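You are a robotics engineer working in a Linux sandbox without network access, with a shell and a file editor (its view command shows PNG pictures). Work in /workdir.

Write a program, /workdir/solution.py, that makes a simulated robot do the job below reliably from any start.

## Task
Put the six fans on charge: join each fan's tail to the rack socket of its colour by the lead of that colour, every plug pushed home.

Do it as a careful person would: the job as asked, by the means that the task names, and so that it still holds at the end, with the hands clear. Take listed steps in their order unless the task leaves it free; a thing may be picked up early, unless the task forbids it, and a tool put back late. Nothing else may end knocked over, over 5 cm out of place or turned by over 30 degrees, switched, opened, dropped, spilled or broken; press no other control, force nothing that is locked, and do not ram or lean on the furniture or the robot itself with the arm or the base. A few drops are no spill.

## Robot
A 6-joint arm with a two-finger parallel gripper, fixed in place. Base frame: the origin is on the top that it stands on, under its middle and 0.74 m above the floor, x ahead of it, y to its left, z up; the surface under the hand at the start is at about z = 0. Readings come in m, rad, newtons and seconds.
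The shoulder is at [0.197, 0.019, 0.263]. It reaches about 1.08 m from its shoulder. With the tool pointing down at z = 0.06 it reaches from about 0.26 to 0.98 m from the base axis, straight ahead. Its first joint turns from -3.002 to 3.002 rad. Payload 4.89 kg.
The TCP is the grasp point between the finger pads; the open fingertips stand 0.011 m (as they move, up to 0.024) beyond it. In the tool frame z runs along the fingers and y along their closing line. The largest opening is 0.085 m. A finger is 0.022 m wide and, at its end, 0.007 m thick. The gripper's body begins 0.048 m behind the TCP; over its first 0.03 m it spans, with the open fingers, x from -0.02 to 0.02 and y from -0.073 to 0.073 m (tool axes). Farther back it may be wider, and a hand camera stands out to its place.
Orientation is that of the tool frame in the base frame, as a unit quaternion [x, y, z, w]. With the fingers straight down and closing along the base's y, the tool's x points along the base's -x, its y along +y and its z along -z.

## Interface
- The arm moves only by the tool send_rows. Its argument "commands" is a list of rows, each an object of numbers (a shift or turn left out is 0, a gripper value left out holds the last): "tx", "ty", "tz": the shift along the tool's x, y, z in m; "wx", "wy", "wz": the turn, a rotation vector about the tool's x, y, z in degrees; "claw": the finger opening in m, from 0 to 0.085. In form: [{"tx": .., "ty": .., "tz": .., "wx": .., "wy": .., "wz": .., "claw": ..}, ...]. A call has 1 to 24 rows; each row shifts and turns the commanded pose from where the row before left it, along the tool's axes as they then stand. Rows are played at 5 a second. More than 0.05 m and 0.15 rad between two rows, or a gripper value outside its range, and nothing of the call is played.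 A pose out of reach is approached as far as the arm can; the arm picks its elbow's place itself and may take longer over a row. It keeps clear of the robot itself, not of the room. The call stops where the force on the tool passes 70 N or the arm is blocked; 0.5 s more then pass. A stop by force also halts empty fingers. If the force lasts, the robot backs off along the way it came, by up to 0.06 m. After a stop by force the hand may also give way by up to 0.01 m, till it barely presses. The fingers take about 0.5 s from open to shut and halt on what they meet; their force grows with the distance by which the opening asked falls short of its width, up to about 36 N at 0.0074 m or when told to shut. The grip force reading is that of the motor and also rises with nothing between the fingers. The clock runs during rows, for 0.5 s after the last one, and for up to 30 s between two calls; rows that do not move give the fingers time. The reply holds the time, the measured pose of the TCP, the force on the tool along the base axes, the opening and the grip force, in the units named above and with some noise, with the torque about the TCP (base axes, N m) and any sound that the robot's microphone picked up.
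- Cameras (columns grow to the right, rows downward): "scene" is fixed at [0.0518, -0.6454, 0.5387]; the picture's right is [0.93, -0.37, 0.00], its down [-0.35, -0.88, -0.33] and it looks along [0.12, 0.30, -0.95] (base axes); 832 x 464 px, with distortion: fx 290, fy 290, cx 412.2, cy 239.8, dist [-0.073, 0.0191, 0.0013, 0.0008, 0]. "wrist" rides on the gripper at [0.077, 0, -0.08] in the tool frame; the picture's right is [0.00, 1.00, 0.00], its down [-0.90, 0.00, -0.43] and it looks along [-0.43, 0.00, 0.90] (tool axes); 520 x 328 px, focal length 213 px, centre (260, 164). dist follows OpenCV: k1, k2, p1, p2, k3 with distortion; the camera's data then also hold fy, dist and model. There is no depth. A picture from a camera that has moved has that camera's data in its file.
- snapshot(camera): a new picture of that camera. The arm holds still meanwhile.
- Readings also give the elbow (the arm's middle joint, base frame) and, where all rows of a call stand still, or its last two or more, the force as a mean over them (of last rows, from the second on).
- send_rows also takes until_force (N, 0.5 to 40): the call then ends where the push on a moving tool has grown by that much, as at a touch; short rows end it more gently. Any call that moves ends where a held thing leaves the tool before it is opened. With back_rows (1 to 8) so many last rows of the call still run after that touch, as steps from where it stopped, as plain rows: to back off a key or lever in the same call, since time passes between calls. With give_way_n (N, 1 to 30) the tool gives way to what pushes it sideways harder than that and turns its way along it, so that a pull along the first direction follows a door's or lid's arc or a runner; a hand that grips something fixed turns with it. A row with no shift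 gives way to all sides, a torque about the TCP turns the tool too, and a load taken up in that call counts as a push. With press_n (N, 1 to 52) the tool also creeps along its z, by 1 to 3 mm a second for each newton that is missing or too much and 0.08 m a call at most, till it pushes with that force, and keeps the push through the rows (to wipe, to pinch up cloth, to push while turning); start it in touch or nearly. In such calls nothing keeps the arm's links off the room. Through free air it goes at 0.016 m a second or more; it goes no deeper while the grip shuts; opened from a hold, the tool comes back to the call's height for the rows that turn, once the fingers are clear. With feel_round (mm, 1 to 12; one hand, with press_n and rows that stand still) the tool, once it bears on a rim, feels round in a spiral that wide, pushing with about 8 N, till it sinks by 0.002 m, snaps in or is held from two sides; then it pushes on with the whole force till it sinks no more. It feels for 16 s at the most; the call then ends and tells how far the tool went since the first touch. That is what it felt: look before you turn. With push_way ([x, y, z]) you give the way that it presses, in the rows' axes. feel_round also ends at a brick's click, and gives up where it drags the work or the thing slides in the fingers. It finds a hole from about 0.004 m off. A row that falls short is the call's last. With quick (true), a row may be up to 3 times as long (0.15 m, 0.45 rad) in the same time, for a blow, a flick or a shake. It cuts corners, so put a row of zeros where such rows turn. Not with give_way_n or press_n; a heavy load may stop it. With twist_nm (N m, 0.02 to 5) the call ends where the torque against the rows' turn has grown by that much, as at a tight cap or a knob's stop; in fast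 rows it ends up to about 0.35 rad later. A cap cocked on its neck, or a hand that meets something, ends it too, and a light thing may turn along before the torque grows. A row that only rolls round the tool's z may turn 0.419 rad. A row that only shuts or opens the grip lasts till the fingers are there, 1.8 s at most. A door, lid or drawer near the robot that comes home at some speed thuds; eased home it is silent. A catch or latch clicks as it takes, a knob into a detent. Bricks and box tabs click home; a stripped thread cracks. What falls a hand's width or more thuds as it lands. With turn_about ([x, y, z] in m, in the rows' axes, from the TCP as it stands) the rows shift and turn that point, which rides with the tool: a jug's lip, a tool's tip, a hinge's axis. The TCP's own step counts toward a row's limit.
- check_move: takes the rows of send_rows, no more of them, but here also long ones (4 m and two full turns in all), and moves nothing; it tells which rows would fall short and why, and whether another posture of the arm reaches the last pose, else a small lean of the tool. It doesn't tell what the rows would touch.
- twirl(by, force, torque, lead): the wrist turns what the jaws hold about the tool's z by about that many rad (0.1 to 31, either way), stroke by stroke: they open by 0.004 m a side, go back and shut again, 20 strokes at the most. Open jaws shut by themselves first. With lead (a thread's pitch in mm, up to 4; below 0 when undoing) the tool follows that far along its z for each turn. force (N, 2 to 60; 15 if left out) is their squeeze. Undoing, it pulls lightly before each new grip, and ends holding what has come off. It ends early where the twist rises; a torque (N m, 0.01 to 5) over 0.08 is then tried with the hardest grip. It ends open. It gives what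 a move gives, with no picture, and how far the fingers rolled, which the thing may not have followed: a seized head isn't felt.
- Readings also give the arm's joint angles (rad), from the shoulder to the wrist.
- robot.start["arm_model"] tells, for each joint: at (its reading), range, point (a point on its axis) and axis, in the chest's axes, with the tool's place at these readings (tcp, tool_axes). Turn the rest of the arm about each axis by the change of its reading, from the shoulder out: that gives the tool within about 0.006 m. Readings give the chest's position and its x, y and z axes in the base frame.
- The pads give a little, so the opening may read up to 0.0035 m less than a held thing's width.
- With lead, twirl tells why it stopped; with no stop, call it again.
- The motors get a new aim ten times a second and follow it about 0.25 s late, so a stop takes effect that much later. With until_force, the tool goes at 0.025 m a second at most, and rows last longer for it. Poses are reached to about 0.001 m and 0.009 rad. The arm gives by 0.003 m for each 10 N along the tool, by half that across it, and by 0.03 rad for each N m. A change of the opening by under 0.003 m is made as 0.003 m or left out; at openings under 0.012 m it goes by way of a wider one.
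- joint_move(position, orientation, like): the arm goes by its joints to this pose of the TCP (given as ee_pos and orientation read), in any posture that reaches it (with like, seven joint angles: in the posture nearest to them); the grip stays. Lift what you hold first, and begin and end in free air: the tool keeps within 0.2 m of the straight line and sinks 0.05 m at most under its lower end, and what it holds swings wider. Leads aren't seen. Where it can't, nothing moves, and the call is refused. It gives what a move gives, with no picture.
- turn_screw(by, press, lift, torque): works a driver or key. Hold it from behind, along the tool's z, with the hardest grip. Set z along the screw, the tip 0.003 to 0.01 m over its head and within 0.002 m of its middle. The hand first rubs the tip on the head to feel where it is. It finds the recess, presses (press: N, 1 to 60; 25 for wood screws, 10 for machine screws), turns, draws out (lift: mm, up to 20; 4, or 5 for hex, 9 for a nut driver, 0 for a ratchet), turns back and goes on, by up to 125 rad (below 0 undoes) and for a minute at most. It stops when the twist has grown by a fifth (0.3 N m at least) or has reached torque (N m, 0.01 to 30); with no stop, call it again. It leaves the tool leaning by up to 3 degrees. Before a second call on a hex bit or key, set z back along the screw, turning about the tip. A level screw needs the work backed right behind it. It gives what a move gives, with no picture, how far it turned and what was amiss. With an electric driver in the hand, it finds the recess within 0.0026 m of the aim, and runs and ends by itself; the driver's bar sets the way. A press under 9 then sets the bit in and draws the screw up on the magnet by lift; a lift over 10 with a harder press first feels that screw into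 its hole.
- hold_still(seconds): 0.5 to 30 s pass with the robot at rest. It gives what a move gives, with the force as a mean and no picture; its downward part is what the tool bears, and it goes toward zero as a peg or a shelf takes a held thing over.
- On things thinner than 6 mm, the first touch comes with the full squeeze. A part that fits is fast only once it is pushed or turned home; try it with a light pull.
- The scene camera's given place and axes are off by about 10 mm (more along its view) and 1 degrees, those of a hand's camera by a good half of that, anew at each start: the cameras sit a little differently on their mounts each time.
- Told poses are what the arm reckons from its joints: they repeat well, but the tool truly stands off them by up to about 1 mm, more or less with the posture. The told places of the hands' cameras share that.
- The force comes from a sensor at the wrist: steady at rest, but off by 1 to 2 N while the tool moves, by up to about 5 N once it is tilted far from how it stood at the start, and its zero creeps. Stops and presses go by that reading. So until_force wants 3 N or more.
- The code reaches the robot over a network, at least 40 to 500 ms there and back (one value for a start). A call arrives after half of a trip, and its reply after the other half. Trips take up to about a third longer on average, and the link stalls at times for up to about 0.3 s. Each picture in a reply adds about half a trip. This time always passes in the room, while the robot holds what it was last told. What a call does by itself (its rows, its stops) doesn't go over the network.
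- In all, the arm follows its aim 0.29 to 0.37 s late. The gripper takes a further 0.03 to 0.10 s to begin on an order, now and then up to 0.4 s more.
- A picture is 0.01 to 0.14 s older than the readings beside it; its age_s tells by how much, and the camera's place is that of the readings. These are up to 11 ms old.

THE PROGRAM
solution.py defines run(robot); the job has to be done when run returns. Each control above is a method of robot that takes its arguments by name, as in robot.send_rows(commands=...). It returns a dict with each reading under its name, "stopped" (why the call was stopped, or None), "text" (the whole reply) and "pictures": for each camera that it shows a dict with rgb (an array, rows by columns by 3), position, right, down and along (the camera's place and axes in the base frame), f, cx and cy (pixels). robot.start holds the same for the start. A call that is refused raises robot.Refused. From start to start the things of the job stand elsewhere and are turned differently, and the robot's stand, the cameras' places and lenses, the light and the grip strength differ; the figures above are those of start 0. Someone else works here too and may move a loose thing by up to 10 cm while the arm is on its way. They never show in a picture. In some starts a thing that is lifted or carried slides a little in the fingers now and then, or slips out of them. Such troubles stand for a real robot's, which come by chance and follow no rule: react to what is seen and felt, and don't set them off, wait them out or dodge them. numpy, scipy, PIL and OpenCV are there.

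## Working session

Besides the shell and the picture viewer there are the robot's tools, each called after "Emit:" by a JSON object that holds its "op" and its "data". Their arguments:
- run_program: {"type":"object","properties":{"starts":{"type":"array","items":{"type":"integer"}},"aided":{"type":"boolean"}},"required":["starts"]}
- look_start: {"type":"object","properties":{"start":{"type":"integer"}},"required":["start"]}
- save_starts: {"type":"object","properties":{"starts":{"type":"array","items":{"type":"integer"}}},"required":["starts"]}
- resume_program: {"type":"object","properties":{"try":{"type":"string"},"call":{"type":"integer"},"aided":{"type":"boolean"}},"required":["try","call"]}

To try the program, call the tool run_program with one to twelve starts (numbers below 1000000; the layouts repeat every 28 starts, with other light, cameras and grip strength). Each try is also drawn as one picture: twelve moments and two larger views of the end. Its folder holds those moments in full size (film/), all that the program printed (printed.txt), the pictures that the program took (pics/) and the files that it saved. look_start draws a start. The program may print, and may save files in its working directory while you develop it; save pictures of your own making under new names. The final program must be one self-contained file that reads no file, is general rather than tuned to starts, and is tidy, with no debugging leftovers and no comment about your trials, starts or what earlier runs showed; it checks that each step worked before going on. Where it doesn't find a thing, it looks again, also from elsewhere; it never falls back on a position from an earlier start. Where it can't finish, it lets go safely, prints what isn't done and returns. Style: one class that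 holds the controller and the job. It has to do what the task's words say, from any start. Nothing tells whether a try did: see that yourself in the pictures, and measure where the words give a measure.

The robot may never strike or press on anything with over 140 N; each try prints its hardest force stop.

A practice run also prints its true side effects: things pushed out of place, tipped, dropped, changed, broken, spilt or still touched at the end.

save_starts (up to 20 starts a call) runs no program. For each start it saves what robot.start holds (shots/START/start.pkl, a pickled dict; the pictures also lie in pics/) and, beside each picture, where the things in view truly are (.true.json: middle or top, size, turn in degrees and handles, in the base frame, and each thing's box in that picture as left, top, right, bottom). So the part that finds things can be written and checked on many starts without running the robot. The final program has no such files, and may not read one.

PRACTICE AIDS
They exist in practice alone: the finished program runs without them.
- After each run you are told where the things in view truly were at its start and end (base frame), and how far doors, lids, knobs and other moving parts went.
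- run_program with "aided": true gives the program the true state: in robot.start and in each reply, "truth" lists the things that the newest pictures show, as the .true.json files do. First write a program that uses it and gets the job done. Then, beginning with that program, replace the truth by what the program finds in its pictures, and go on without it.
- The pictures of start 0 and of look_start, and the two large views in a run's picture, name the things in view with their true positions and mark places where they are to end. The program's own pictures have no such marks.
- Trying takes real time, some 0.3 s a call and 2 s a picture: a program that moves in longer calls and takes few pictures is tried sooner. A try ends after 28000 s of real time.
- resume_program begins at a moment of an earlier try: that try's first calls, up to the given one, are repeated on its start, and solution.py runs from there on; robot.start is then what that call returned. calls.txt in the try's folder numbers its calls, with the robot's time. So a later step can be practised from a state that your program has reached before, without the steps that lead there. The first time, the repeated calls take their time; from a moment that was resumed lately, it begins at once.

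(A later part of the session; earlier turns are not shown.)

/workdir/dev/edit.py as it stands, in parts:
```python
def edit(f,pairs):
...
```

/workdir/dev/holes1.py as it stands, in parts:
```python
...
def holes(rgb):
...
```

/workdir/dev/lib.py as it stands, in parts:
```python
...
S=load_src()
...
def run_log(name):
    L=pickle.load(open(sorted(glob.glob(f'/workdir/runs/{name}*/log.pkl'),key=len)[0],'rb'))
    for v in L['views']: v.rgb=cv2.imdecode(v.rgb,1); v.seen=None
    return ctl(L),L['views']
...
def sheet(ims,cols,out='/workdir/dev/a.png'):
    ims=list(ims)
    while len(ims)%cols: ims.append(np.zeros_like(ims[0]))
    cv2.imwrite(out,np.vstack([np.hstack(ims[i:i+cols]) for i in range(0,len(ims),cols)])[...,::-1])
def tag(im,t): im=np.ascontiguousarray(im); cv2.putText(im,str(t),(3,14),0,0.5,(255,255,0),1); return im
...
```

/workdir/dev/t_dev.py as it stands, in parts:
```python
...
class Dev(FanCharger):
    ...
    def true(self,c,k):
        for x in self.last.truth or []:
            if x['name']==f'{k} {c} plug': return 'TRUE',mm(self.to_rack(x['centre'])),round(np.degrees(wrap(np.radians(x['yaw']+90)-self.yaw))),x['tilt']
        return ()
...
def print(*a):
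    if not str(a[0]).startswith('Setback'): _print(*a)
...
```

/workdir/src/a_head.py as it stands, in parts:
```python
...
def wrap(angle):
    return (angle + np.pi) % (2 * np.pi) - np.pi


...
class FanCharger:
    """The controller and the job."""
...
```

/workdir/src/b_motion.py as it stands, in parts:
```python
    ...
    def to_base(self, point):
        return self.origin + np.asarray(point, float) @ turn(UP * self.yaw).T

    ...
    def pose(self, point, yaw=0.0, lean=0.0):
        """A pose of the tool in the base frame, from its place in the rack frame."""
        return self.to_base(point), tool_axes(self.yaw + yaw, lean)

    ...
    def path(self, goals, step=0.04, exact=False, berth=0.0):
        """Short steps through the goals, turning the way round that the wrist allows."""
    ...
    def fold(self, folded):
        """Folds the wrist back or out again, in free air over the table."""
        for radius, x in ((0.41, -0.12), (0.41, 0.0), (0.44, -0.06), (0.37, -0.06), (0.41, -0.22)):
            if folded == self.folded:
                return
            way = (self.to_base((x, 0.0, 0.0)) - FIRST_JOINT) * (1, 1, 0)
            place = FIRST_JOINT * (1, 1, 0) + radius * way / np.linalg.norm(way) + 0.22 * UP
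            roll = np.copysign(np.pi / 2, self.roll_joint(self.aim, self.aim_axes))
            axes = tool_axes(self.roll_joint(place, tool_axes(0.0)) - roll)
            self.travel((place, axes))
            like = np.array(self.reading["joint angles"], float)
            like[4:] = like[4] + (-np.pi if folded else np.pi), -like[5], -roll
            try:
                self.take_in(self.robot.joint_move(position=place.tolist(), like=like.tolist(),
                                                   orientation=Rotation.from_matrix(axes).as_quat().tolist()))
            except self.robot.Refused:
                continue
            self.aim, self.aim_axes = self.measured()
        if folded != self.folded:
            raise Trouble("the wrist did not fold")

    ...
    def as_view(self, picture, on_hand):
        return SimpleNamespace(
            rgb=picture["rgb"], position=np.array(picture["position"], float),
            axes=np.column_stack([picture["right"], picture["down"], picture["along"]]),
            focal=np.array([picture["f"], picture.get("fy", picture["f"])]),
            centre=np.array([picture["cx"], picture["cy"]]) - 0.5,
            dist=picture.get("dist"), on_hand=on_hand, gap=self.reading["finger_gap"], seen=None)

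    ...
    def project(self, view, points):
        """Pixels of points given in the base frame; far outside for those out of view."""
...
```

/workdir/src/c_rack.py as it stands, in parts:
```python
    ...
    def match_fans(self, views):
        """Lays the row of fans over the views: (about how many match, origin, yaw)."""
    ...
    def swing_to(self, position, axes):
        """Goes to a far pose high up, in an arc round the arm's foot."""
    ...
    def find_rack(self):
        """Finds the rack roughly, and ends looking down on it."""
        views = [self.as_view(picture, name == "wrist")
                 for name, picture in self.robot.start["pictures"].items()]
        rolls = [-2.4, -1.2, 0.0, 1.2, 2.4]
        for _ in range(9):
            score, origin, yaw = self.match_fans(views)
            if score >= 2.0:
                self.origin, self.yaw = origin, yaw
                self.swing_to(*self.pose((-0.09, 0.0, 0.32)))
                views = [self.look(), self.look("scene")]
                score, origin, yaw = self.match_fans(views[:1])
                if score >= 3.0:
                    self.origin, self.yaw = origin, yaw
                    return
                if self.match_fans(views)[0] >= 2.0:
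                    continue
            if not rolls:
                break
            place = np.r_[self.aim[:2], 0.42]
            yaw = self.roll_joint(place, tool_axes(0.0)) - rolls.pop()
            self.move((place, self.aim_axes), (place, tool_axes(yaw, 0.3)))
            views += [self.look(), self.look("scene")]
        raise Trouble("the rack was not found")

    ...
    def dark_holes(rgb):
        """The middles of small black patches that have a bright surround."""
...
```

View /workdir/dev/a.png

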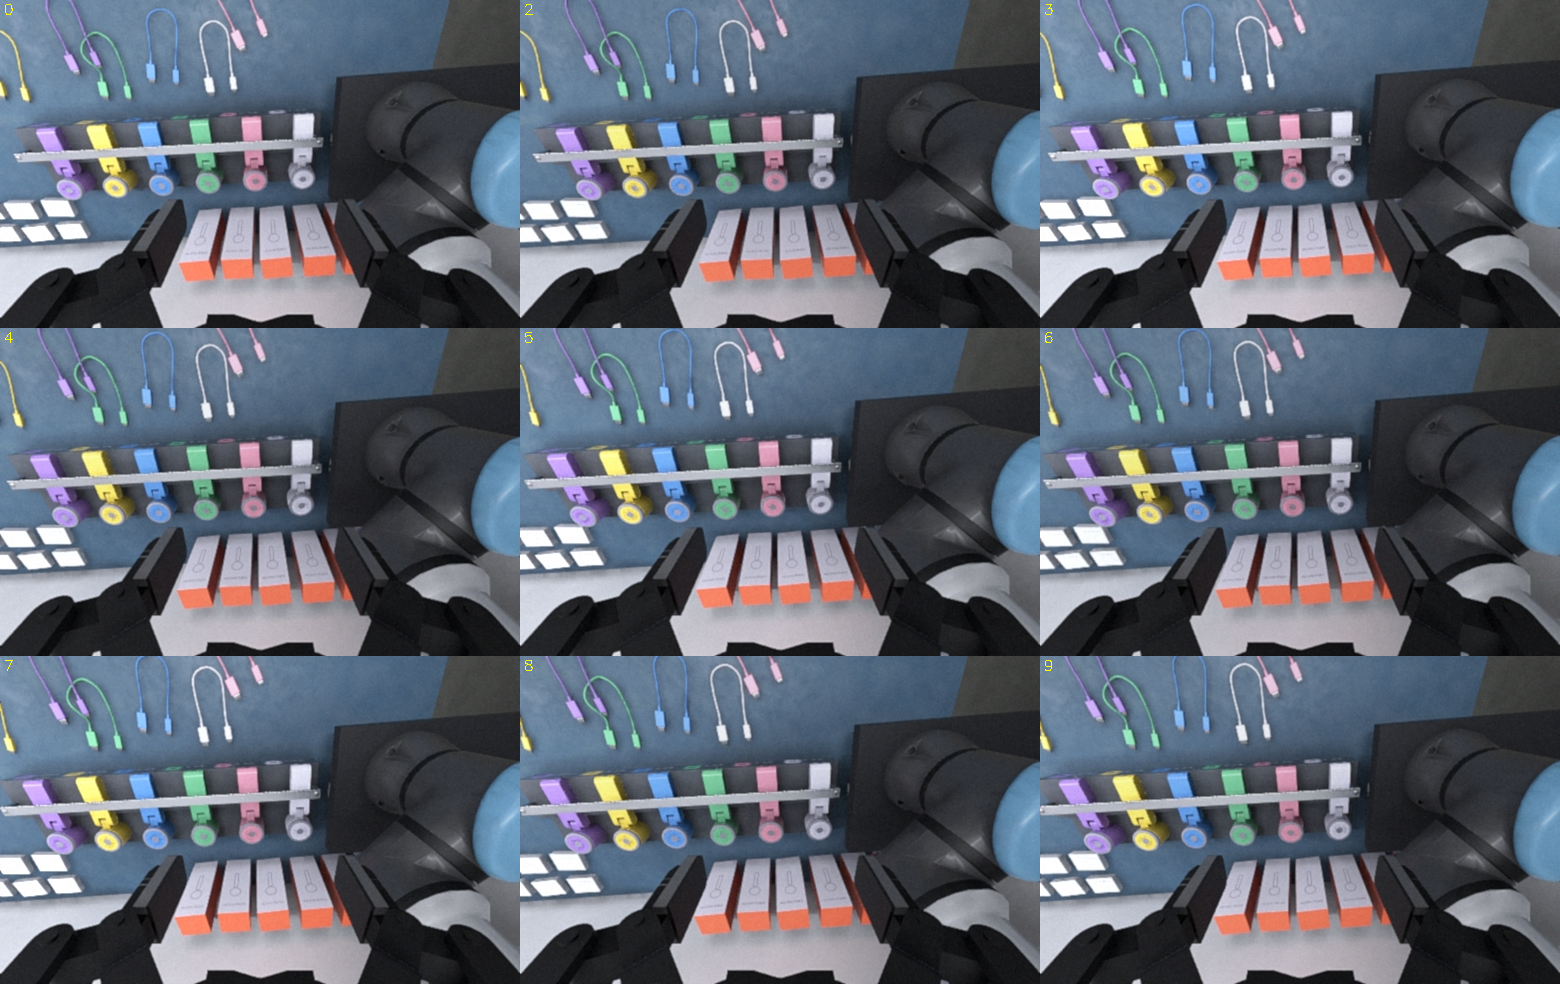

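```bash
cd /workdir/dev; cat > x.py <<'E'
from lib import *
import os
G={}
for s in sorted(map(int,os.listdir('/workdir/shots'))):
    st=pickle.load(open(f'/workdir/shots/{s}/start.pkl','rb'))
    G.setdefault(s%28,[]).append((s,np.round(st['joint angles'],1),np.round(st['ee_pos'],2),np.round(st['orientation'],2)))
for k,v in G.items():
    print(k,v[0][1],v[0][2],v[0][3],[ (x[0],x[1].tolist(),x[2].tolist()) for x in v[1:] if np.abs(x[1]-v[0][1]).max()>0.25])
print([ (j['range']) for j in st['arm_model']['joints']] if 'joints' in st['arm_model'] else st['arm_model'])
E
python3 x.py; head -12 ../runs/043_start3087/dev.txt | cut -c1-200; head -12 ../runs/043_start3087/calls.txt | cut -c1-150
```

```text
0 [-1.4  0.2  0.   1.8  2.   1.6 -1.4] [ 0.27 -0.52  0.28] [-0.  1.  0.  0.] [(3024, [-1.9, 0.2, 0.0, 1.8, 2.0, 1.6, -1.9], [-0.02, -0.56, 0.27]), (3052, [-2.0, -0.0, 0.0, 1.9, 1.9, 1.6, -2.0], [-0.0, -0.48, 0.33]), (3108, [-1.9, -0.1, 0.0, 2.0, 1.9, 1.6, -1.9], [0.06, -0.46, 0.32]), (3136, [-2.1, 0.7, 0.0, 0.8, 1.6, 1.6, -2.1], [-0.19, -0.75, 0.33])]
1 [-2.   0.7  0.   1.   1.7  1.6 -2. ] [-0.1  -0.77  0.28] [-0.  1.  0.  0.] [(3025, [-1.8, -0.0, 0.0, 1.9, 1.8, 1.6, -1.8], [0.1, -0.48, 0.35]), (3053, [-2.2, 0.9, 0.0, 0.3, 1.1, 1.6, -2.2], [-0.26, -0.73, 0.45]), (3081, [-1.0, 0.1, 0.0, 1.7, 1.8, 1.6, -1.0], [0.46, -0.37, 0.34]), (3109, [-1.0, 0.1, 0.0, 1.9, 2.0, 1.6, -1.0], [0.44, -0.36, 0.28]), (3137, [-1.6, -0.1, 0.0, 2.1, 2.0, 1.6, -1.6], [0.19, -0.41, 0.3])]
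2 [-0.4  0.2  0.   1.8  2.   1.6 -0.4] [ 0.61 -0.11  0.27] [0. 1. 0. 0.] [(3026, [-1.4, 0.2, 0.0, 1.8, 2.0, 1.6, -1.4], [0.28, -0.5, 0.26]), (3082, [-0.7, -0.2, 0.0, 2.2, 2.0, 1.6, -0.7], [0.43, -0.12, 0.27]), (3110, [-0.9, 0.2, 0.0, 1.7, 1.9, 1.6, -0.9], [0.52, -0.34, 0.31]), (3138, [-1.5, 0.3, 0.0, 1.6, 1.9, 1.6, -1.5], [0.25, -0.57, 0.29])]
3 [-0.8  0.2  0.   1.8  2.   1.6 -0.8] [ 0.53 -0.3   0.27] [0. 1. 0. 0.] [(3027, [-1.3, 0.1, 0.0, 1.8, 2.0, 1.6, -1.3], [0.33, -0.46, 0.3]), (3055, [-2.0, -0.0, 0.0, 2.1, 2.0, 1.6, -2.0], [0.0, -0.46, 0.27]), (3083, [-2.1, 0.8, 0.0, 0.9, 1.7, 1.6, -2.1], [-0.2, -0.75, 0.29]), (3111, [-1.5, 0.1, 0.0, 1.8, 1.9, 1.6, -1.5], [0.23, -0.49, 0.31]), (3139, [-0.8, -0.1, 0.0, 2.0, 1.9, 1.6, -0.8], [0.44, -0.21, 0.32])]
4 [-1.1 -0.1  0.   2.   1.9  1.6 -1.1] [ 0.4  -0.32  0.32] [0. 1. 0. 0.] [(3000, [-2.1, 0.8, 0.0, 1.0, 1.8, 1.6, -2.1], [-0.22, -0.75, 0.24]), (3056, [-2.0, 0.7, 0.0, 0.8, 1.5, 1.6, -2.0], [-0.13, -0.77, 0.35]), (3084, [-1.9, 0.0, 0.0, 2.0, 2.0, 1.6, -1.9], [0.06, -0.47, 0.28]), (3112, [-2.0, 0.7, 0.0, 0.8, 1.6, 1.6, -2.0], [-0.17, -0.76, 0.34])]
5 [ 1.3 -0.1  0.   2.   1.8  1.6  1.3] [0.06 0.45 0.34] [0. 1. 0. 0.] [(3001, [0.7, 0.0, 0.0, 1.9, 2.0, 1.6, 0.7], [0.32, 0.43, 0.3]), (3057, [1.3, 0.2, 0.0, 1.8, 2.0, 1.6, 1.3], [0.07, 0.57, 0.28]), (3085, [1.7, 0.3, 0.0, 1.5, 1.8, 1.6, 1.7], [-0.16, 0.59, 0.33]), (3113, [0.8, -0.0, 0.0, 2.0, 2.0, 1.6, 0.8], [0.28, 0.42, 0.3])]
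6 [-0.8  0.2  0.   1.7  1.9  1.6 -0.8] [ 0.53 -0.32  0.32] [0. 1. 0. 0.] [(3002, [-0.9, -0.2, 0.0, 2.0, 1.8, 1.6, -0.9], [0.4, -0.22, 0.34]), (3030, [-2.2, 0.9, 0.0, 0.2, 1.1, 1.6, -2.2], [-0.27, -0.73, 0.45]), (3058, [-1.5, -0.2, 0.0, 2.1, 1.9, 1.6, -1.5], [0.2, -0.38, 0.3]), (3086, [-1.0, -0.2, 0.0, 2.1, 2.0, 1.6, -1.0], [0.38, -0.25, 0.29]), (3114, [-2.1, 0.7, 0.0, 0.8, 1.6, 1.6, -2.1], [-0.19, -0.75, 0.32])]
7 [0.4 0.2 0.  1.6 1.8 1.6 0.4] [0.55 0.32 0.36] [-0.  1.  0.  0.] [(3003, [0.8, 0.1, 0.0, 1.8, 1.9, 1.6, 0.8], [0.31, 0.47, 0.33]), (3031, [1.8, -0.1, 0.0, 2.0, 1.9, 1.6, 1.8], [-0.16, 0.41, 0.32]), (3059, [1.5, -0.1, 0.0, 1.9, 1.8, 1.6, 1.5], [-0.04, 0.44, 0.36]), (3087, [1.8, 0.2, 0.0, 1.3, 4.7, -1.6, -1.3], [-0.17, 0.35, 0.45])]
8 [1.3 0.  0.  1.8 1.8 1.6 1.3] [0.09 0.51 0.36] [0. 1. 0. 0.] [(3004, [0.7, 0.2, 0.0, 1.7, 1.9, 1.6, 0.7], [0.4, 0.43, 0.31]), (3060, [1.6, 0.3, 0.0, 1.5, 1.7, 1.6, 1.6], [-0.1, 0.6, 0.36]), (3088, [1.8, 0.3, 0.0, 1.4, 1.7, 1.6, 1.8], [-0.19, 0.58, 0.36]), (3116, [1.5, 0.3, 0.0, 1.7, 1.9, 1.6, 1.5], [-0.03, 0.59, 0.29])]
9 [-2.   0.2  0.   1.6  1.8  1.6 -2. ] [-0.03 -0.58  0.36] [-0.  1.  0.  0.] [(3005, [-1.4, -0.0, 0.0, 2.0, 2.0, 1.6, -1.4], [0.27, -0.42, 0.29]), (3033, [-0.7, 0.1, 0.0, 1.8, 1.9, 1.6, -0.7], [0.53, -0.2, 0.32]), (3061, [-1.3, 0.3, 0.0, 1.7, 2.0, 1.6, -1.3], [0.32, -0.52, 0.27]), (3117, [-2.0, 0.7, 0.0, 0.8, 1.6, 1.6, -2.0], [-0.11, -0.77, 0.34])]
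10 [-0.7 -0.   0.   1.8  1.8  1.6 -0.7] [ 0.5  -0.22  0.35] [ 0.  1. -0.  0.] [(3006, [-1.4, -0.2, 0.0, 2.0, 1.8, 1.6, -1.4], [0.25, -0.38, 0.35]), (3034, [-1.3, -0.1, 0.0, 1.9, 1.8, 1.6, -1.3], [0.3, -0.41, 0.35]), (3062, [-1.4, 0.2, 0.0, 1.8, 2.0, 1.6, -1.4], [0.3, -0.51, 0.28]), (3090, [-0.9, 0.0, 0.0, 2.0, 2.0, 1.6, -1.0], [0.44, -0.3, 0.28]), (3118, [-2.2, 0.9, 0.0, 0.2, 1.1, 1.6, -2.2], [-0.28, -0.72, 0.45])]
11 [1.4 0.3 0.  1.5 1.8 1.6 1.4] [0.01 0.64 0.32] [0. 1. 0. 0.] [(3007, [0.9, 0.3, 0.0, 1.6, 1.9, 1.6, 0.9], [0.3, 0.56, 0.31]), (3035, [1.6, 0.0, 0.0, 1.8, 1.8, 1.6, 1.6], [-0.08, 0.5, 0.35]), (3063, [1.7, 0.2, 0.0, 1.7, 1.9, 1.6, 1.7], [-0.12, 0.53, 0.32]), (3091, [0.9, 0.2, 0.0, 1.7, 1.9, 1.6, 0.9], [0.32, 0.5, 0.32])]
12 [-1.6 -0.1  0.   2.   1.9  1.6 -1.6] [ 0.19 -0.44  0.31] [0. 1. 0. 0.] [(3008, [-0.7, -0.1, 0.0, 2.1, 2.0, 1.6, -0.7], [0.45, -0.16, 0.29]), (3036, [-0.6, -0.2, 0.0, 2.2, 2.0, 1.6, -0.6], [0.45, -0.12, 0.28]), (3064, [0.0, 0.1, 0.0, 1.9, 2.0, 1.6, 0.0], [0.54, 0.14, 0.28]), (3092, [0.0, -0.1, 0.0, 2.0, 1.9, 1.6, 0.0], [0.49, 0.15, 0.33]), (3120, [-0.6, 0.1, 0.0, 1.8, 1.9, 1.6, -0.6], [0.56, -0.18, 0.32])]
13 [-1.1  0.3  0.   1.6  1.9  1.6 -1.1] [ 0.44 -0.47  0.29] [-0.  1.  0.  0.] [(3009, [-0.8, 0.0, 0.0, 1.9, 1.9, 1.6, -0.8], [0.5, -0.25, 0.32]), (3037, [-0.2, -0.1, 0.0, 1.9, 1.8, 1.6, -0.2], [0.52, 0.05, 0.34]), (3065, [-0.7, -0.3, 0.0, 2.0, 1.8, 1.6, -0.7], [0.43, -0.12, 0.36]), (3093, [-0.2, 0.1, 0.0, 1.7, 1.9, 1.6, -0.2], [0.6, 0.04, 0.33]), (3121, [-0.7, 0.1, 0.0, 1.9, 1.9, 1.6, -0.7], [0.51, -0.23, 0.3])]
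14 [-1.6  0.1  0.   1.9  2.   1.6 -1.6] [ 0.16 -0.52  0.29] [0. 1. 0. 0.] [(3010, [-1.5, -0.2, 0.0, 2.1, 1.9, 1.6, -1.5], [0.21, -0.38, 0.31]), (3038, [-1.9, 0.2, 0.0, 1.6, 1.8, 1.6, -1.9], [0.0, -0.59, 0.34]), (3094, [-1.0, 0.2, 0.0, 1.7, 1.9, 1.6, -1.0], [0.46, -0.4, 0.31]), (3122, [-1.2, -0.2, 0.0, 2.2, 2.0, 1.6, -1.2], [0.33, -0.29, 0.28])]
15 [-1.7  0.   0.   1.9  2.   1.6 -1.7] [ 0.14 -0.48  0.29] [-0.  1.  0. -0.] [(3011, [-1.0, 0.0, 0.0, 2.0, 2.0, 1.6, -1.0], [0.43, -0.32, 0.28]), (3039, [-0.8, 0.1, 0.0, 1.8, 1.9, 1.6, -0.8], [0.51, -0.27, 0.33]), (3067, [-1.0, 0.2, 0.0, 1.6, 1.8, 1.6, -1.0], [0.49, -0.39, 0.37]), (3095, [-0.9, -0.1, 0.0, 1.9, 1.8, 1.6, -0.9], [0.44, -0.24, 0.37])]
16 [-2.1  0.7  0.   0.8  1.5  1.6 -2.1] [-0.18 -0.75  0.35] [-0.  1.  0.  0.] [(3012, [-1.1, 0.1, 0.0, 1.9, 2.0, 1.6, -1.1], [0.42, -0.38, 0.29]), (3040, [-1.1, -0.1, 0.0, 2.1, 2.0, 1.6, -1.1], [0.38, -0.31, 0.29]), (3068, [-1.6, -0.1, 0.0, 2.1, 2.0, 1.6, -1.6], [0.16, -0.43, 0.29]), (3096, [-2.1, 0.9, 0.0, 0.3, 1.2, 1.6, -2.1], [-0.24, -0.74, 0.45]), (3124, [-1.9, 0.2, 0.0, 1.5, 1.8, 1.6, -1.9], [-0.02, -0.59, 0.36])]
17 [0.4 0.1 0.  2.  2.  1.6 0.4] [0.44 0.31 0.26] [ 0.  1.  0. -0.] [(3013, [0.2, -0.2, 0.0, 2.1, 1.9, 1.6, 0.2], [0.4, 0.22, 0.32]), (3041, [0.7, 0.2, 0.0, 1.8, 2.0, 1.6, 0.7], [0.4, 0.45, 0.27]), (3069, [1.5, 0.4, 0.0, 1.5, 1.9, 1.6, 1.5], [-0.05, 0.63, 0.28]), (3097, [1.3, 0.1, 0.0, 1.7, 1.9, 1.6, 1.3], [0.06, 0.55, 0.33]), (3125, [1.8, 0.2, 0.0, 1.6, 1.8, 1.6, 1.8], [-0.21, 0.51, 0.34])]
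18 [ 0.7 -0.1  0.   2.   1.9  1.6  0.7] [0.3  0.39 0.32] [-0.  1. -0.  0.] [(3014, [0.3, 0.1, 0.0, 1.7, 1.9, 1.6, 0.3], [0.53, 0.27, 0.33]), (3042, [1.8, 0.1, 0.0, 2.0, 2.0, 1.6, 1.8], [-0.17, 0.44, 0.28]), (3070, [1.5, 0.3, 0.0, 1.6, 2.0, 1.6, 1.5], [-0.04, 0.6, 0.27]), (3126, [1.1, 0.1, 0.0, 1.7, 1.8, 1.6, 1.1], [0.16, 0.51, 0.36])]
19 [0.4 0.2 0.  1.8 2.  1.6 0.4] [0.51 0.32 0.27] [-0.  1.  0.  0.] [(3015, [1.0, 0.2, 0.0, 1.6, 1.9, 1.6, 1.0], [0.28, 0.55, 0.33]), (3043, [1.3, 0.2, 0.0, 1.8, 2.0, 1.6, 1.3], [0.05, 0.55, 0.27]), (3071, [1.2, 0.2, 0.0, 1.6, 1.9, 1.6, 1.2], [0.12, 0.58, 0.33]), (3127, [0.2, -0.1, 0.0, 2.0, 1.9, 1.6, 0.2], [0.46, 0.22, 0.33])]
20 [ 0.6 -0.2  0.   2.1  1.9  1.6  0.6] [0.32 0.33 0.31] [0. 1. 0. 0.] [(3016, [1.1, 0.2, 0.0, 1.7, 1.9, 1.6, 1.1], [0.21, 0.56, 0.3]), (3044, [0.2, 0.0, 0.0, 1.8, 1.8, 1.6, 0.2], [0.51, 0.22, 0.34]), (3072, [1.3, 0.3, 0.0, 1.6, 1.8, 1.6, 1.3], [0.09, 0.6, 0.33]), (3100, [1.0, -0.0, 0.0, 1.9, 1.9, 1.6, 1.0], [0.21, 0.47, 0.33]), (3128, [1.3, -0.0, 0.0, 1.8, 1.8, 1.6, 1.3], [0.05, 0.49, 0.36])]
21 [1.5 0.3 0.  1.5 1.7 1.6 1.5] [-0.03  0.61  0.36] [0. 1. 0. 0.] [(3017, [0.3, 0.2, 0.0, 1.7, 1.9, 1.6, 0.3], [0.53, 0.31, 0.3]), (3045, [0.3, -0.2, 0.0, 2.0, 1.8, 1.6, 0.3], [0.39, 0.25, 0.34]), (3073, [1.8, 0.3, 0.0, 1.7, 2.0, 1.6, 1.8], [-0.2, 0.54, 0.27]), (3101, [1.2, -0.0, 0.0, 2.1, 2.0, 1.6, 1.2], [0.09, 0.46, 0.27]), (3129, [0.3, -0.1, 0.0, 2.1, 1.9, 1.6, 0.3], [0.41, 0.24, 0.31])]
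22 [-1.   0.   0.   1.8  1.8  1.6 -1. ] [ 0.44 -0.35  0.34] [0. 1. 0. 0.] [(3018, [-0.7, 0.2, 0.0, 1.8, 2.0, 1.6, -0.7], [0.55, -0.23, 0.28]), (3046, [-1.2, -0.2, 0.0, 2.1, 1.9, 1.6, -1.2], [0.33, -0.31, 0.32]), (3102, [-2.0, 0.8, 0.0, 1.0, 1.8, 1.6, -2.0], [-0.11, -0.77, 0.24]), (3130, [-2.0, 0.1, 0.0, 1.8, 1.8, 1.6, -2.0], [-0.0, -0.52, 0.34])]
23 [ 0.5 -0.   0.   2.   2.   1.6  0.5] [0.37 0.34 0.28] [0. 1. 0. 0.] [(3047, [1.6, 0.2, 0.0, 1.7, 1.9, 1.6, 1.6], [-0.08, 0.55, 0.32]), (3075, [1.5, -0.0, 0.0, 1.9, 1.9, 1.6, 1.5], [-0.06, 0.46, 0.33]), (3103, [1.7, 0.1, 0.0, 1.8, 1.9, 1.6, 1.7], [-0.15, 0.5, 0.32])]
24 [-2.1  0.7  0.   0.8  1.6  1.6 -2.1] [-0.18 -0.75  0.34] [-0.  1.  0.  0.] [(3020, [-2.0, 0.2, 0.0, 1.6, 1.8, 1.6, -2.0], [-0.03, -0.57, 0.36]), (3048, [-2.2, 0.9, 0.0, 0.2, 1.1, 1.6, -2.2], [-0.27, -0.73, 0.45]), (3076, [-1.3, 0.2, 0.0, 1.6, 1.8, 1.6, -1.3], [0.33, -0.52, 0.36]), (3104, [-1.5, 0.2, 0.0, 1.5, 1.8, 1.6, -1.5], [0.21, -0.58, 0.36]), (3132, [-1.5, 0.2, 0.0, 1.6, 1.8, 1.6, -1.5], [0.23, -0.54, 0.37])]
25 [-1.1 -0.2  0.   2.1  1.8  1.6 -1.2] [ 0.34 -0.29  0.33] [-0.  1.  0.  0.] [(3021, [-2.0, 0.7, 0.0, 1.0, 1.7, 1.6, -2.0], [-0.13, -0.77, 0.27]), (3077, [-1.9, 0.3, 0.0, 1.6, 2.0, 1.6, -1.9], [0.01, -0.61, 0.28]), (3105, [-2.2, 0.9, 0.0, 0.2, 1.1, 1.6, -2.2], [-0.27, -0.73, 0.45]), (3133, [-2.0, 0.1, 0.0, 1.8, 1.9, 1.6, -2.0], [-0.01, -0.51, 0.31])]
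26 [-0.5 -0.1  0.   2.   1.9  1.6 -0.5] [ 0.51 -0.08  0.31] [0. 1. 0. 0.] [(3022, [-0.0, -0.1, 0.0, 1.9, 1.8, 1.6, -0.0], [0.5, 0.12, 0.35]), (3050, [-1.3, 0.2, 0.0, 1.7, 1.9, 1.6, -1.3], [0.34, -0.5, 0.32]), (3078, [-1.3, -0.2, 0.0, 2.0, 1.8, 1.6, -1.3], [0.31, -0.34, 0.34]), (3106, [-1.3, 0.3, 0.0, 1.5, 1.8, 1.6, -1.3], [0.34, -0.54, 0.35]), (3134, [-0.0, -0.3, 0.0, 2.0, 1.8, 1.6, -0.0], [0.44, 0.12, 0.35])]
27 [1.6 0.4 0.  1.6 1.9 1.6 1.6] [-0.1   0.62  0.27] [0. 1. 0. 0.] [(3051, [1.3, 0.2, 0.0, 1.7, 1.8, 1.6, 1.3], [0.09, 0.56, 0.34]), (3079, [1.5, 0.1, 0.0, 1.9, 2.0, 1.6, 1.5], [-0.05, 0.51, 0.27]), (3107, [0.5, -0.1, 0.0, 2.1, 2.0, 1.6, 0.5], [0.36, 0.33, 0.28]), (3135, [1.4, -0.1, 0.0, 2.0, 1.9, 1.6, 1.4], [0.02, 0.47, 0.32])]
{'at': [-0.81088, -0.12549, 0.0, 2.02877, 1.90468, 1.57149, -0.80948], 'range': [[-2.96706, 2.96706], [-1.65806, 1.95477], [0.0, 0.0], [0.03491, 2.86234], [-1.15192, 4.76475], [-2.96706, 2.96706], [-3.05433, 3.05433]], 'point': [[0.06, 0.0, 0.0], [0.16, 0.0951, 0.0], [0.16, 0.0951, 0.0], [0.0284, 0.0434, 0.4217], [0.2837, -0.2252, 0.2938], [0.3757, -0.1377, 0.2938], [0.4447, -0.2104, 0.1939]], 'axis': [[0.0, 0.0, 1.0], [0.7249, 0.6889, 0.0], [0.0, 0.0, 0.0], [0.7249, 0.6889, 0.0], [-0.7249, -0.6889, 0.0], [-0.6889, 0.7249, -0.0014], [0.0005, -0.0015, -1.0]], 'slides': [False, False, False, False, False, False, False], 'tcp': [0.4447, -0.2106, 0.0519], 'tool_axes': [[-1.0, 0.0013, -0.0005], [0.0013, 1.0, -0.0015], [0.0005, -0.0015, -1.0]]}
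   0   impassable to [-63.9, 235.0, 320.0]
   0   impassable to [-63.9, 235.0, 320.0]
   0   impassable to [-63.9, 235.0, 320.0]
   0   impassable to [-63.9, 235.0, 320.0]
   0   impassable to [-63.9, 235.0, 320.0]
  12   SHORT [-63.9, 235.0, 320.0] [-64.3, 235.4, 424.2] [-64.2, 235.2, 424.3] None [0.902, -0.089, 0.0, 1.714, 4.76, -1.573, 0.972]
  12   impassable to [-50.0, 240.0, 120.0]
  12   impassable to [-50.0, 240.0, 120.0]
  12   impassable to [-50.0, 240.0, 120.0]
  12   impassable to [-50.0, 240.0, 120.0]
  12   impassable to [-50.0, 240.0, 120.0]
  18   SHORT [-50.0, 240.0, 120.0] [-31.8, 231.1, 423.0] [-31.8, 231.1, 423.0] None [0.902, -0.089, 0.0, 1.716, 4.763, -1.573, 0.972]
1 0.7 s check_move
2 1.1 s check_move
3 1.4 s check_move
4 1.9 s check_move
5 2.2 s check_move
6 8.0 s send_rows
7 10.4 s send_rows
8 12.0 s hold_still
9 12.3 s snapshot
10 12.9 s snapshot
11 13.8 s check_move
12 14.2 s check_move
```

Emit:
{"op": "look_start", "data": {"start": 3087}}

```text
time_s: 0.0
ee_pos: [-0.1745, 0.3464, 0.4516]
orientation: [-0.001, 1.0, 0.0, 0.0]
contact_force: [0.0, 0.0, 0.0]
ft_torque: [0.0, 0.0, 0.0]
finger_gap: 0.0853
grasp_force: 0.0
joint angles: [1.84, 0.25, 0.0, 1.274, 4.664, -1.571, -1.304]
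elbow: [0.025, 0.0989, 0.6749]
chest position: [0.0001, 0.0001, 0.263]
chest axes: [[1.0, -0.0002, 0.0], [0.0002, 1.0, 0.0], [0.0, 0.0, 1.0]]
pictures: runs/044_start3087/pics/000_scene.png, runs/044_start3087/pics/000_wrist.png
```

```bash
cd /workdir; python3 - <<'E'
import json
for s in (3087,3030):
  for c in ('scene','wrist'):
    T=json.load(open(f'shots/{s}/pics/000_{c}.true.json'))
    T=T if isinstance(T,list) else T.get('things',T)
    print(s,c,[(x['name'],x.get('centre') or x.get('top'),x.get('size')) for x in T if 'plug' not in x['name'] and 'lead' not in x['name']])
E
```

```text
3087 scene []
3087 wrist []
3030 scene []
3030 wrist []
```

View /workdir/runs/044_start3087/pics/000_scene.png

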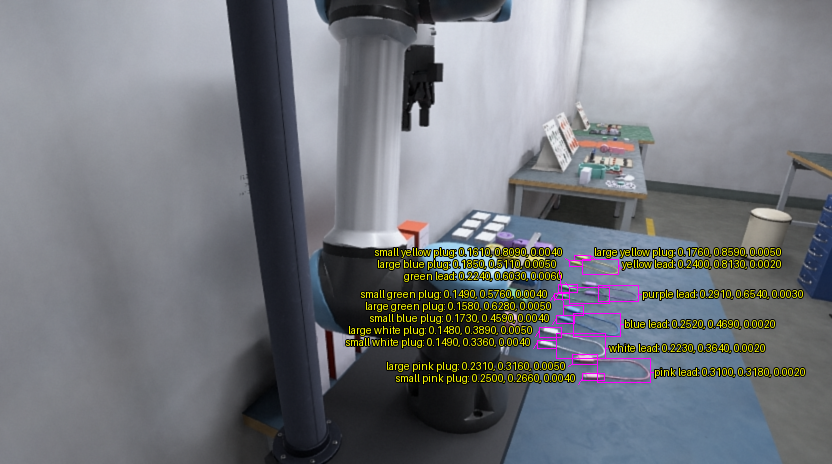

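```bash
cd /workdir; python3 - <<'E'
import sys; sys.path.insert(0,'dev')
from edit import edit
edit('src/b_motion.py',[("""            like[4:] = like[4] + (-np.pi if folded else np.pi), -like[5], -roll
""","""            like[4:] = like[1] + like[3] - np.pi * folded, -like[5], -roll
""")])
edit('src/c_rack.py',[("""                self.swing_to(*self.pose((-0.09, 0.0, 0.32)))
""","""                above = self.pose((-0.09, 0.0, 0.32))
                self.swing_to(*above)
                if self.folded:
                    self.fold(False)
                    self.swing_to(*above)
""")])
E
cd dev; cat > first.py <<'E'
import os; os.environ['OMP_NUM_THREADS']=os.environ['OPENBLAS_NUM_THREADS']='1'
from lib import *
from multiprocessing import Pool
cv2.setNumThreads(1)
def one(s):
    st=pickle.load(open(f'/workdir/shots/{s}/start.pkl','rb'))
    d=S.FanCharger(types.SimpleNamespace(start=st))
    return s,d.match_fans([d.as_view(p,n=='wrist') for n,p in st['pictures'].items()])
if __name__=='__main__':
    R=Pool(2).map(one,sorted(map(int,os.listdir('/workdir/shots'))))
    T={}
    for f in glob.glob('/workdir/runs/0*/dev.txt'):
        for l in open(f):
            if ' rack [' in l:
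                a=l.split('[')[1].split(']'); T[int(f.split('start')[1].split('/')[0])%28]=(np.array(a[0].split(),float),np.radians(float(a[1].split()[0])))
    print('layouts with a measured rack',sorted(T))
    E=[]
    for s,(sc,o,y) in R:
        ref=T.get(s%28) or [(q[1][1],q[1][2]) for q in sorted(R,key=lambda q:-q[1][0]) if q[0]%28==s%28][0]
        e,a=np.linalg.norm(o-ref[0]),np.degrees(S.wrap(y-ref[1])); E.append((sc,e,abs(a)))
        if sc<2.8 or e>0.05 or abs(a)>5: print(s,s%28,'score %.2f err %.3f yaw %.0f'%(sc,e,a))
    print(np.percentile(E,[5,50,95],axis=0).round(3))
E
time python3 first.py
```

```text
layouts with a measured rack [0, 1, 2, 3, 4, 5, 6, 7, 8, 9, 10, 11, 12, 13, 14, 15, 16, 17, 18, 19, 20, 21, 22, 23, 24, 25, 26, 27]
7 7 score 4.38 err 0.068 yaw -1
12 12 score 2.33 err 0.082 yaw 1
20 20 score 4.74 err 0.056 yaw -2
26 26 score 4.51 err 0.066 yaw -2
3012 16 score 4.87 err 0.009 yaw 5
3021 25 score 4.70 err 0.023 yaw -6
3033 9 score 3.48 err 0.061 yaw -2
3044 20 score 1.34 err 0.019 yaw 2
3053 1 score 3.65 err 0.054 yaw -2
3063 11 score 4.42 err 0.056 yaw -1
3064 12 score 3.84 err 0.027 yaw -7
3071 19 score 4.65 err 0.060 yaw -3
3083 3 score 3.10 err 0.087 yaw 8
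3085 5 score 4.37 err 0.055 yaw 2
3123 15 score 4.65 err 0.014 yaw -7
3131 23 score 4.23 err 0.070 yaw -2
[[3.477 0.005 0.14 ]
 [4.79  0.014 0.955]
 [4.894 0.055 3.805]]
real	0m37.655s
user	1m9.998s
sys	0m3.236s
```

```bash
cd /workdir/dev; cat > x.py <<'E'
from lib import *
for f in sorted(glob.glob('/workdir/runs/043_*/log.pkl')):
    r=f.split('/')[-2]
    if '3087' in r: continue
    d,V=run_log(r); P=d.to_base(np.array(list(d.holes.values()))); n=0; seen=set(); vis=0
    for v in V[2:10]:
        sp=d.dark_holes(v.rgb); px=d.project(v,P)
        for h,p in enumerate(px):
            vis+=8<p[0]<512 and 8<p[1]<320
            if len(sp) and np.linalg.norm(sp-p,axis=1).min()<2.5: n+=1; seen.add(h)
    print(r,'pairs',n,'of',vis,'holes',len(seen),'median',[int(np.median(v.rgb.max(2))) for v in V[2:10:3]])
d,V=run_log('043_start3122')
I=[i for i,v in enumerate(V) if v.held and v.held.ends is not None]
ims=[]
for i in I[:12]:
    v=V[i]; p=np.round(d.project(v,d.to_base(d.holes[v.held.colour,v.held.kind]))).astype(int); im=v.rgb.copy()
    for q in d.dark_holes(v.rgb): cv2.circle(im,tuple(np.round(q).astype(int)),1,(255,0,0),-1)
    w=v.rgb[p[1]-12:p[1]+12,p[0]-14:p[0]+14].max(2); print(i,p,np.percentile(w,[3,50,80]))
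    ims.append(tag(cv2.resize(im[max(p[1]-30,0):][:60,p[0]-40:p[0]+40],None,fx=3,fy=3),i))
sheet(ims,6)
E
python3 x.py
```

```text
043_start1341 pairs 40 of 60 holes 12 median [127, 126, 148]
043_start3011 pairs 38 of 63 holes 12 median [82, 82, 102]
043_start3017 pairs 34 of 56 holes 11 median [87, 85, 100]
043_start3022 pairs 28 of 59 holes 12 median [136, 130, 117]
043_start3043 pairs 36 of 61 holes 12 median [95, 95, 99]
043_start3045 pairs 43 of 63 holes 12 median [120, 123, 146]
043_start3092 pairs 44 of 64 holes 12 median [100, 103, 120]
043_start3109 pairs 37 of 61 holes 12 median [104, 104, 116]
043_start3121 pairs 46 of 64 holes 12 median [144, 130, 124]
043_start3122 pairs 40 of 60 holes 12 median [72, 71, 73]
043_start3135 pairs 42 of 64 holes 12 median [157, 151, 149]
18 [259 288] [ 3. 81. 90.]
21 [258 297] [ 11. 104. 116.]
30 [258 288] [ 1.13 57.   64.  ]
33 [259 299] [ 7.  71.5 81. ]
38 [260 286] [ 2. 49. 53.]
41 [259 297] [ 6.  58.  63.8]
50 [259 288] [ 3. 44. 46.]
53 [260 297] [ 5. 53. 58.]
58 [258 287] [ 3. 54. 59.]
61 [259 298] [ 9. 67. 74.]
66 [260 288] [ 2. 45. 48.]
69 [259 297] [ 2.13 62.   68.  ]Traceback (most recent call last):
  File "/workdir/dev/x.py", line 20, in <module>
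    sheet(ims,6)
    ~~~~~^^^^^^^
  File "/workdir/dev/lib.py", line 26, in sheet
    cv2.imwrite(out,np.vstack([np.hstack(ims[i:i+cols]) for i in range(0,len(ims),cols)])[...,::-1])
                               ~~~~~~~~~^^^^^^^^^^^^^^^
    return _nx.concatenate(arrs, 1, dtype=dtype, casting=casting)
           ~~~~~~~~~~~~~~~^^^^^^^^^^^^^^^^^^^^^^^^^^^^^^^^^^^^^^^
ValueError: all the input array dimensions except for the concatenation axis must match exactly, but along dimension 0, the array at index 0 has size 180 and the array at index 3 has size 177
```

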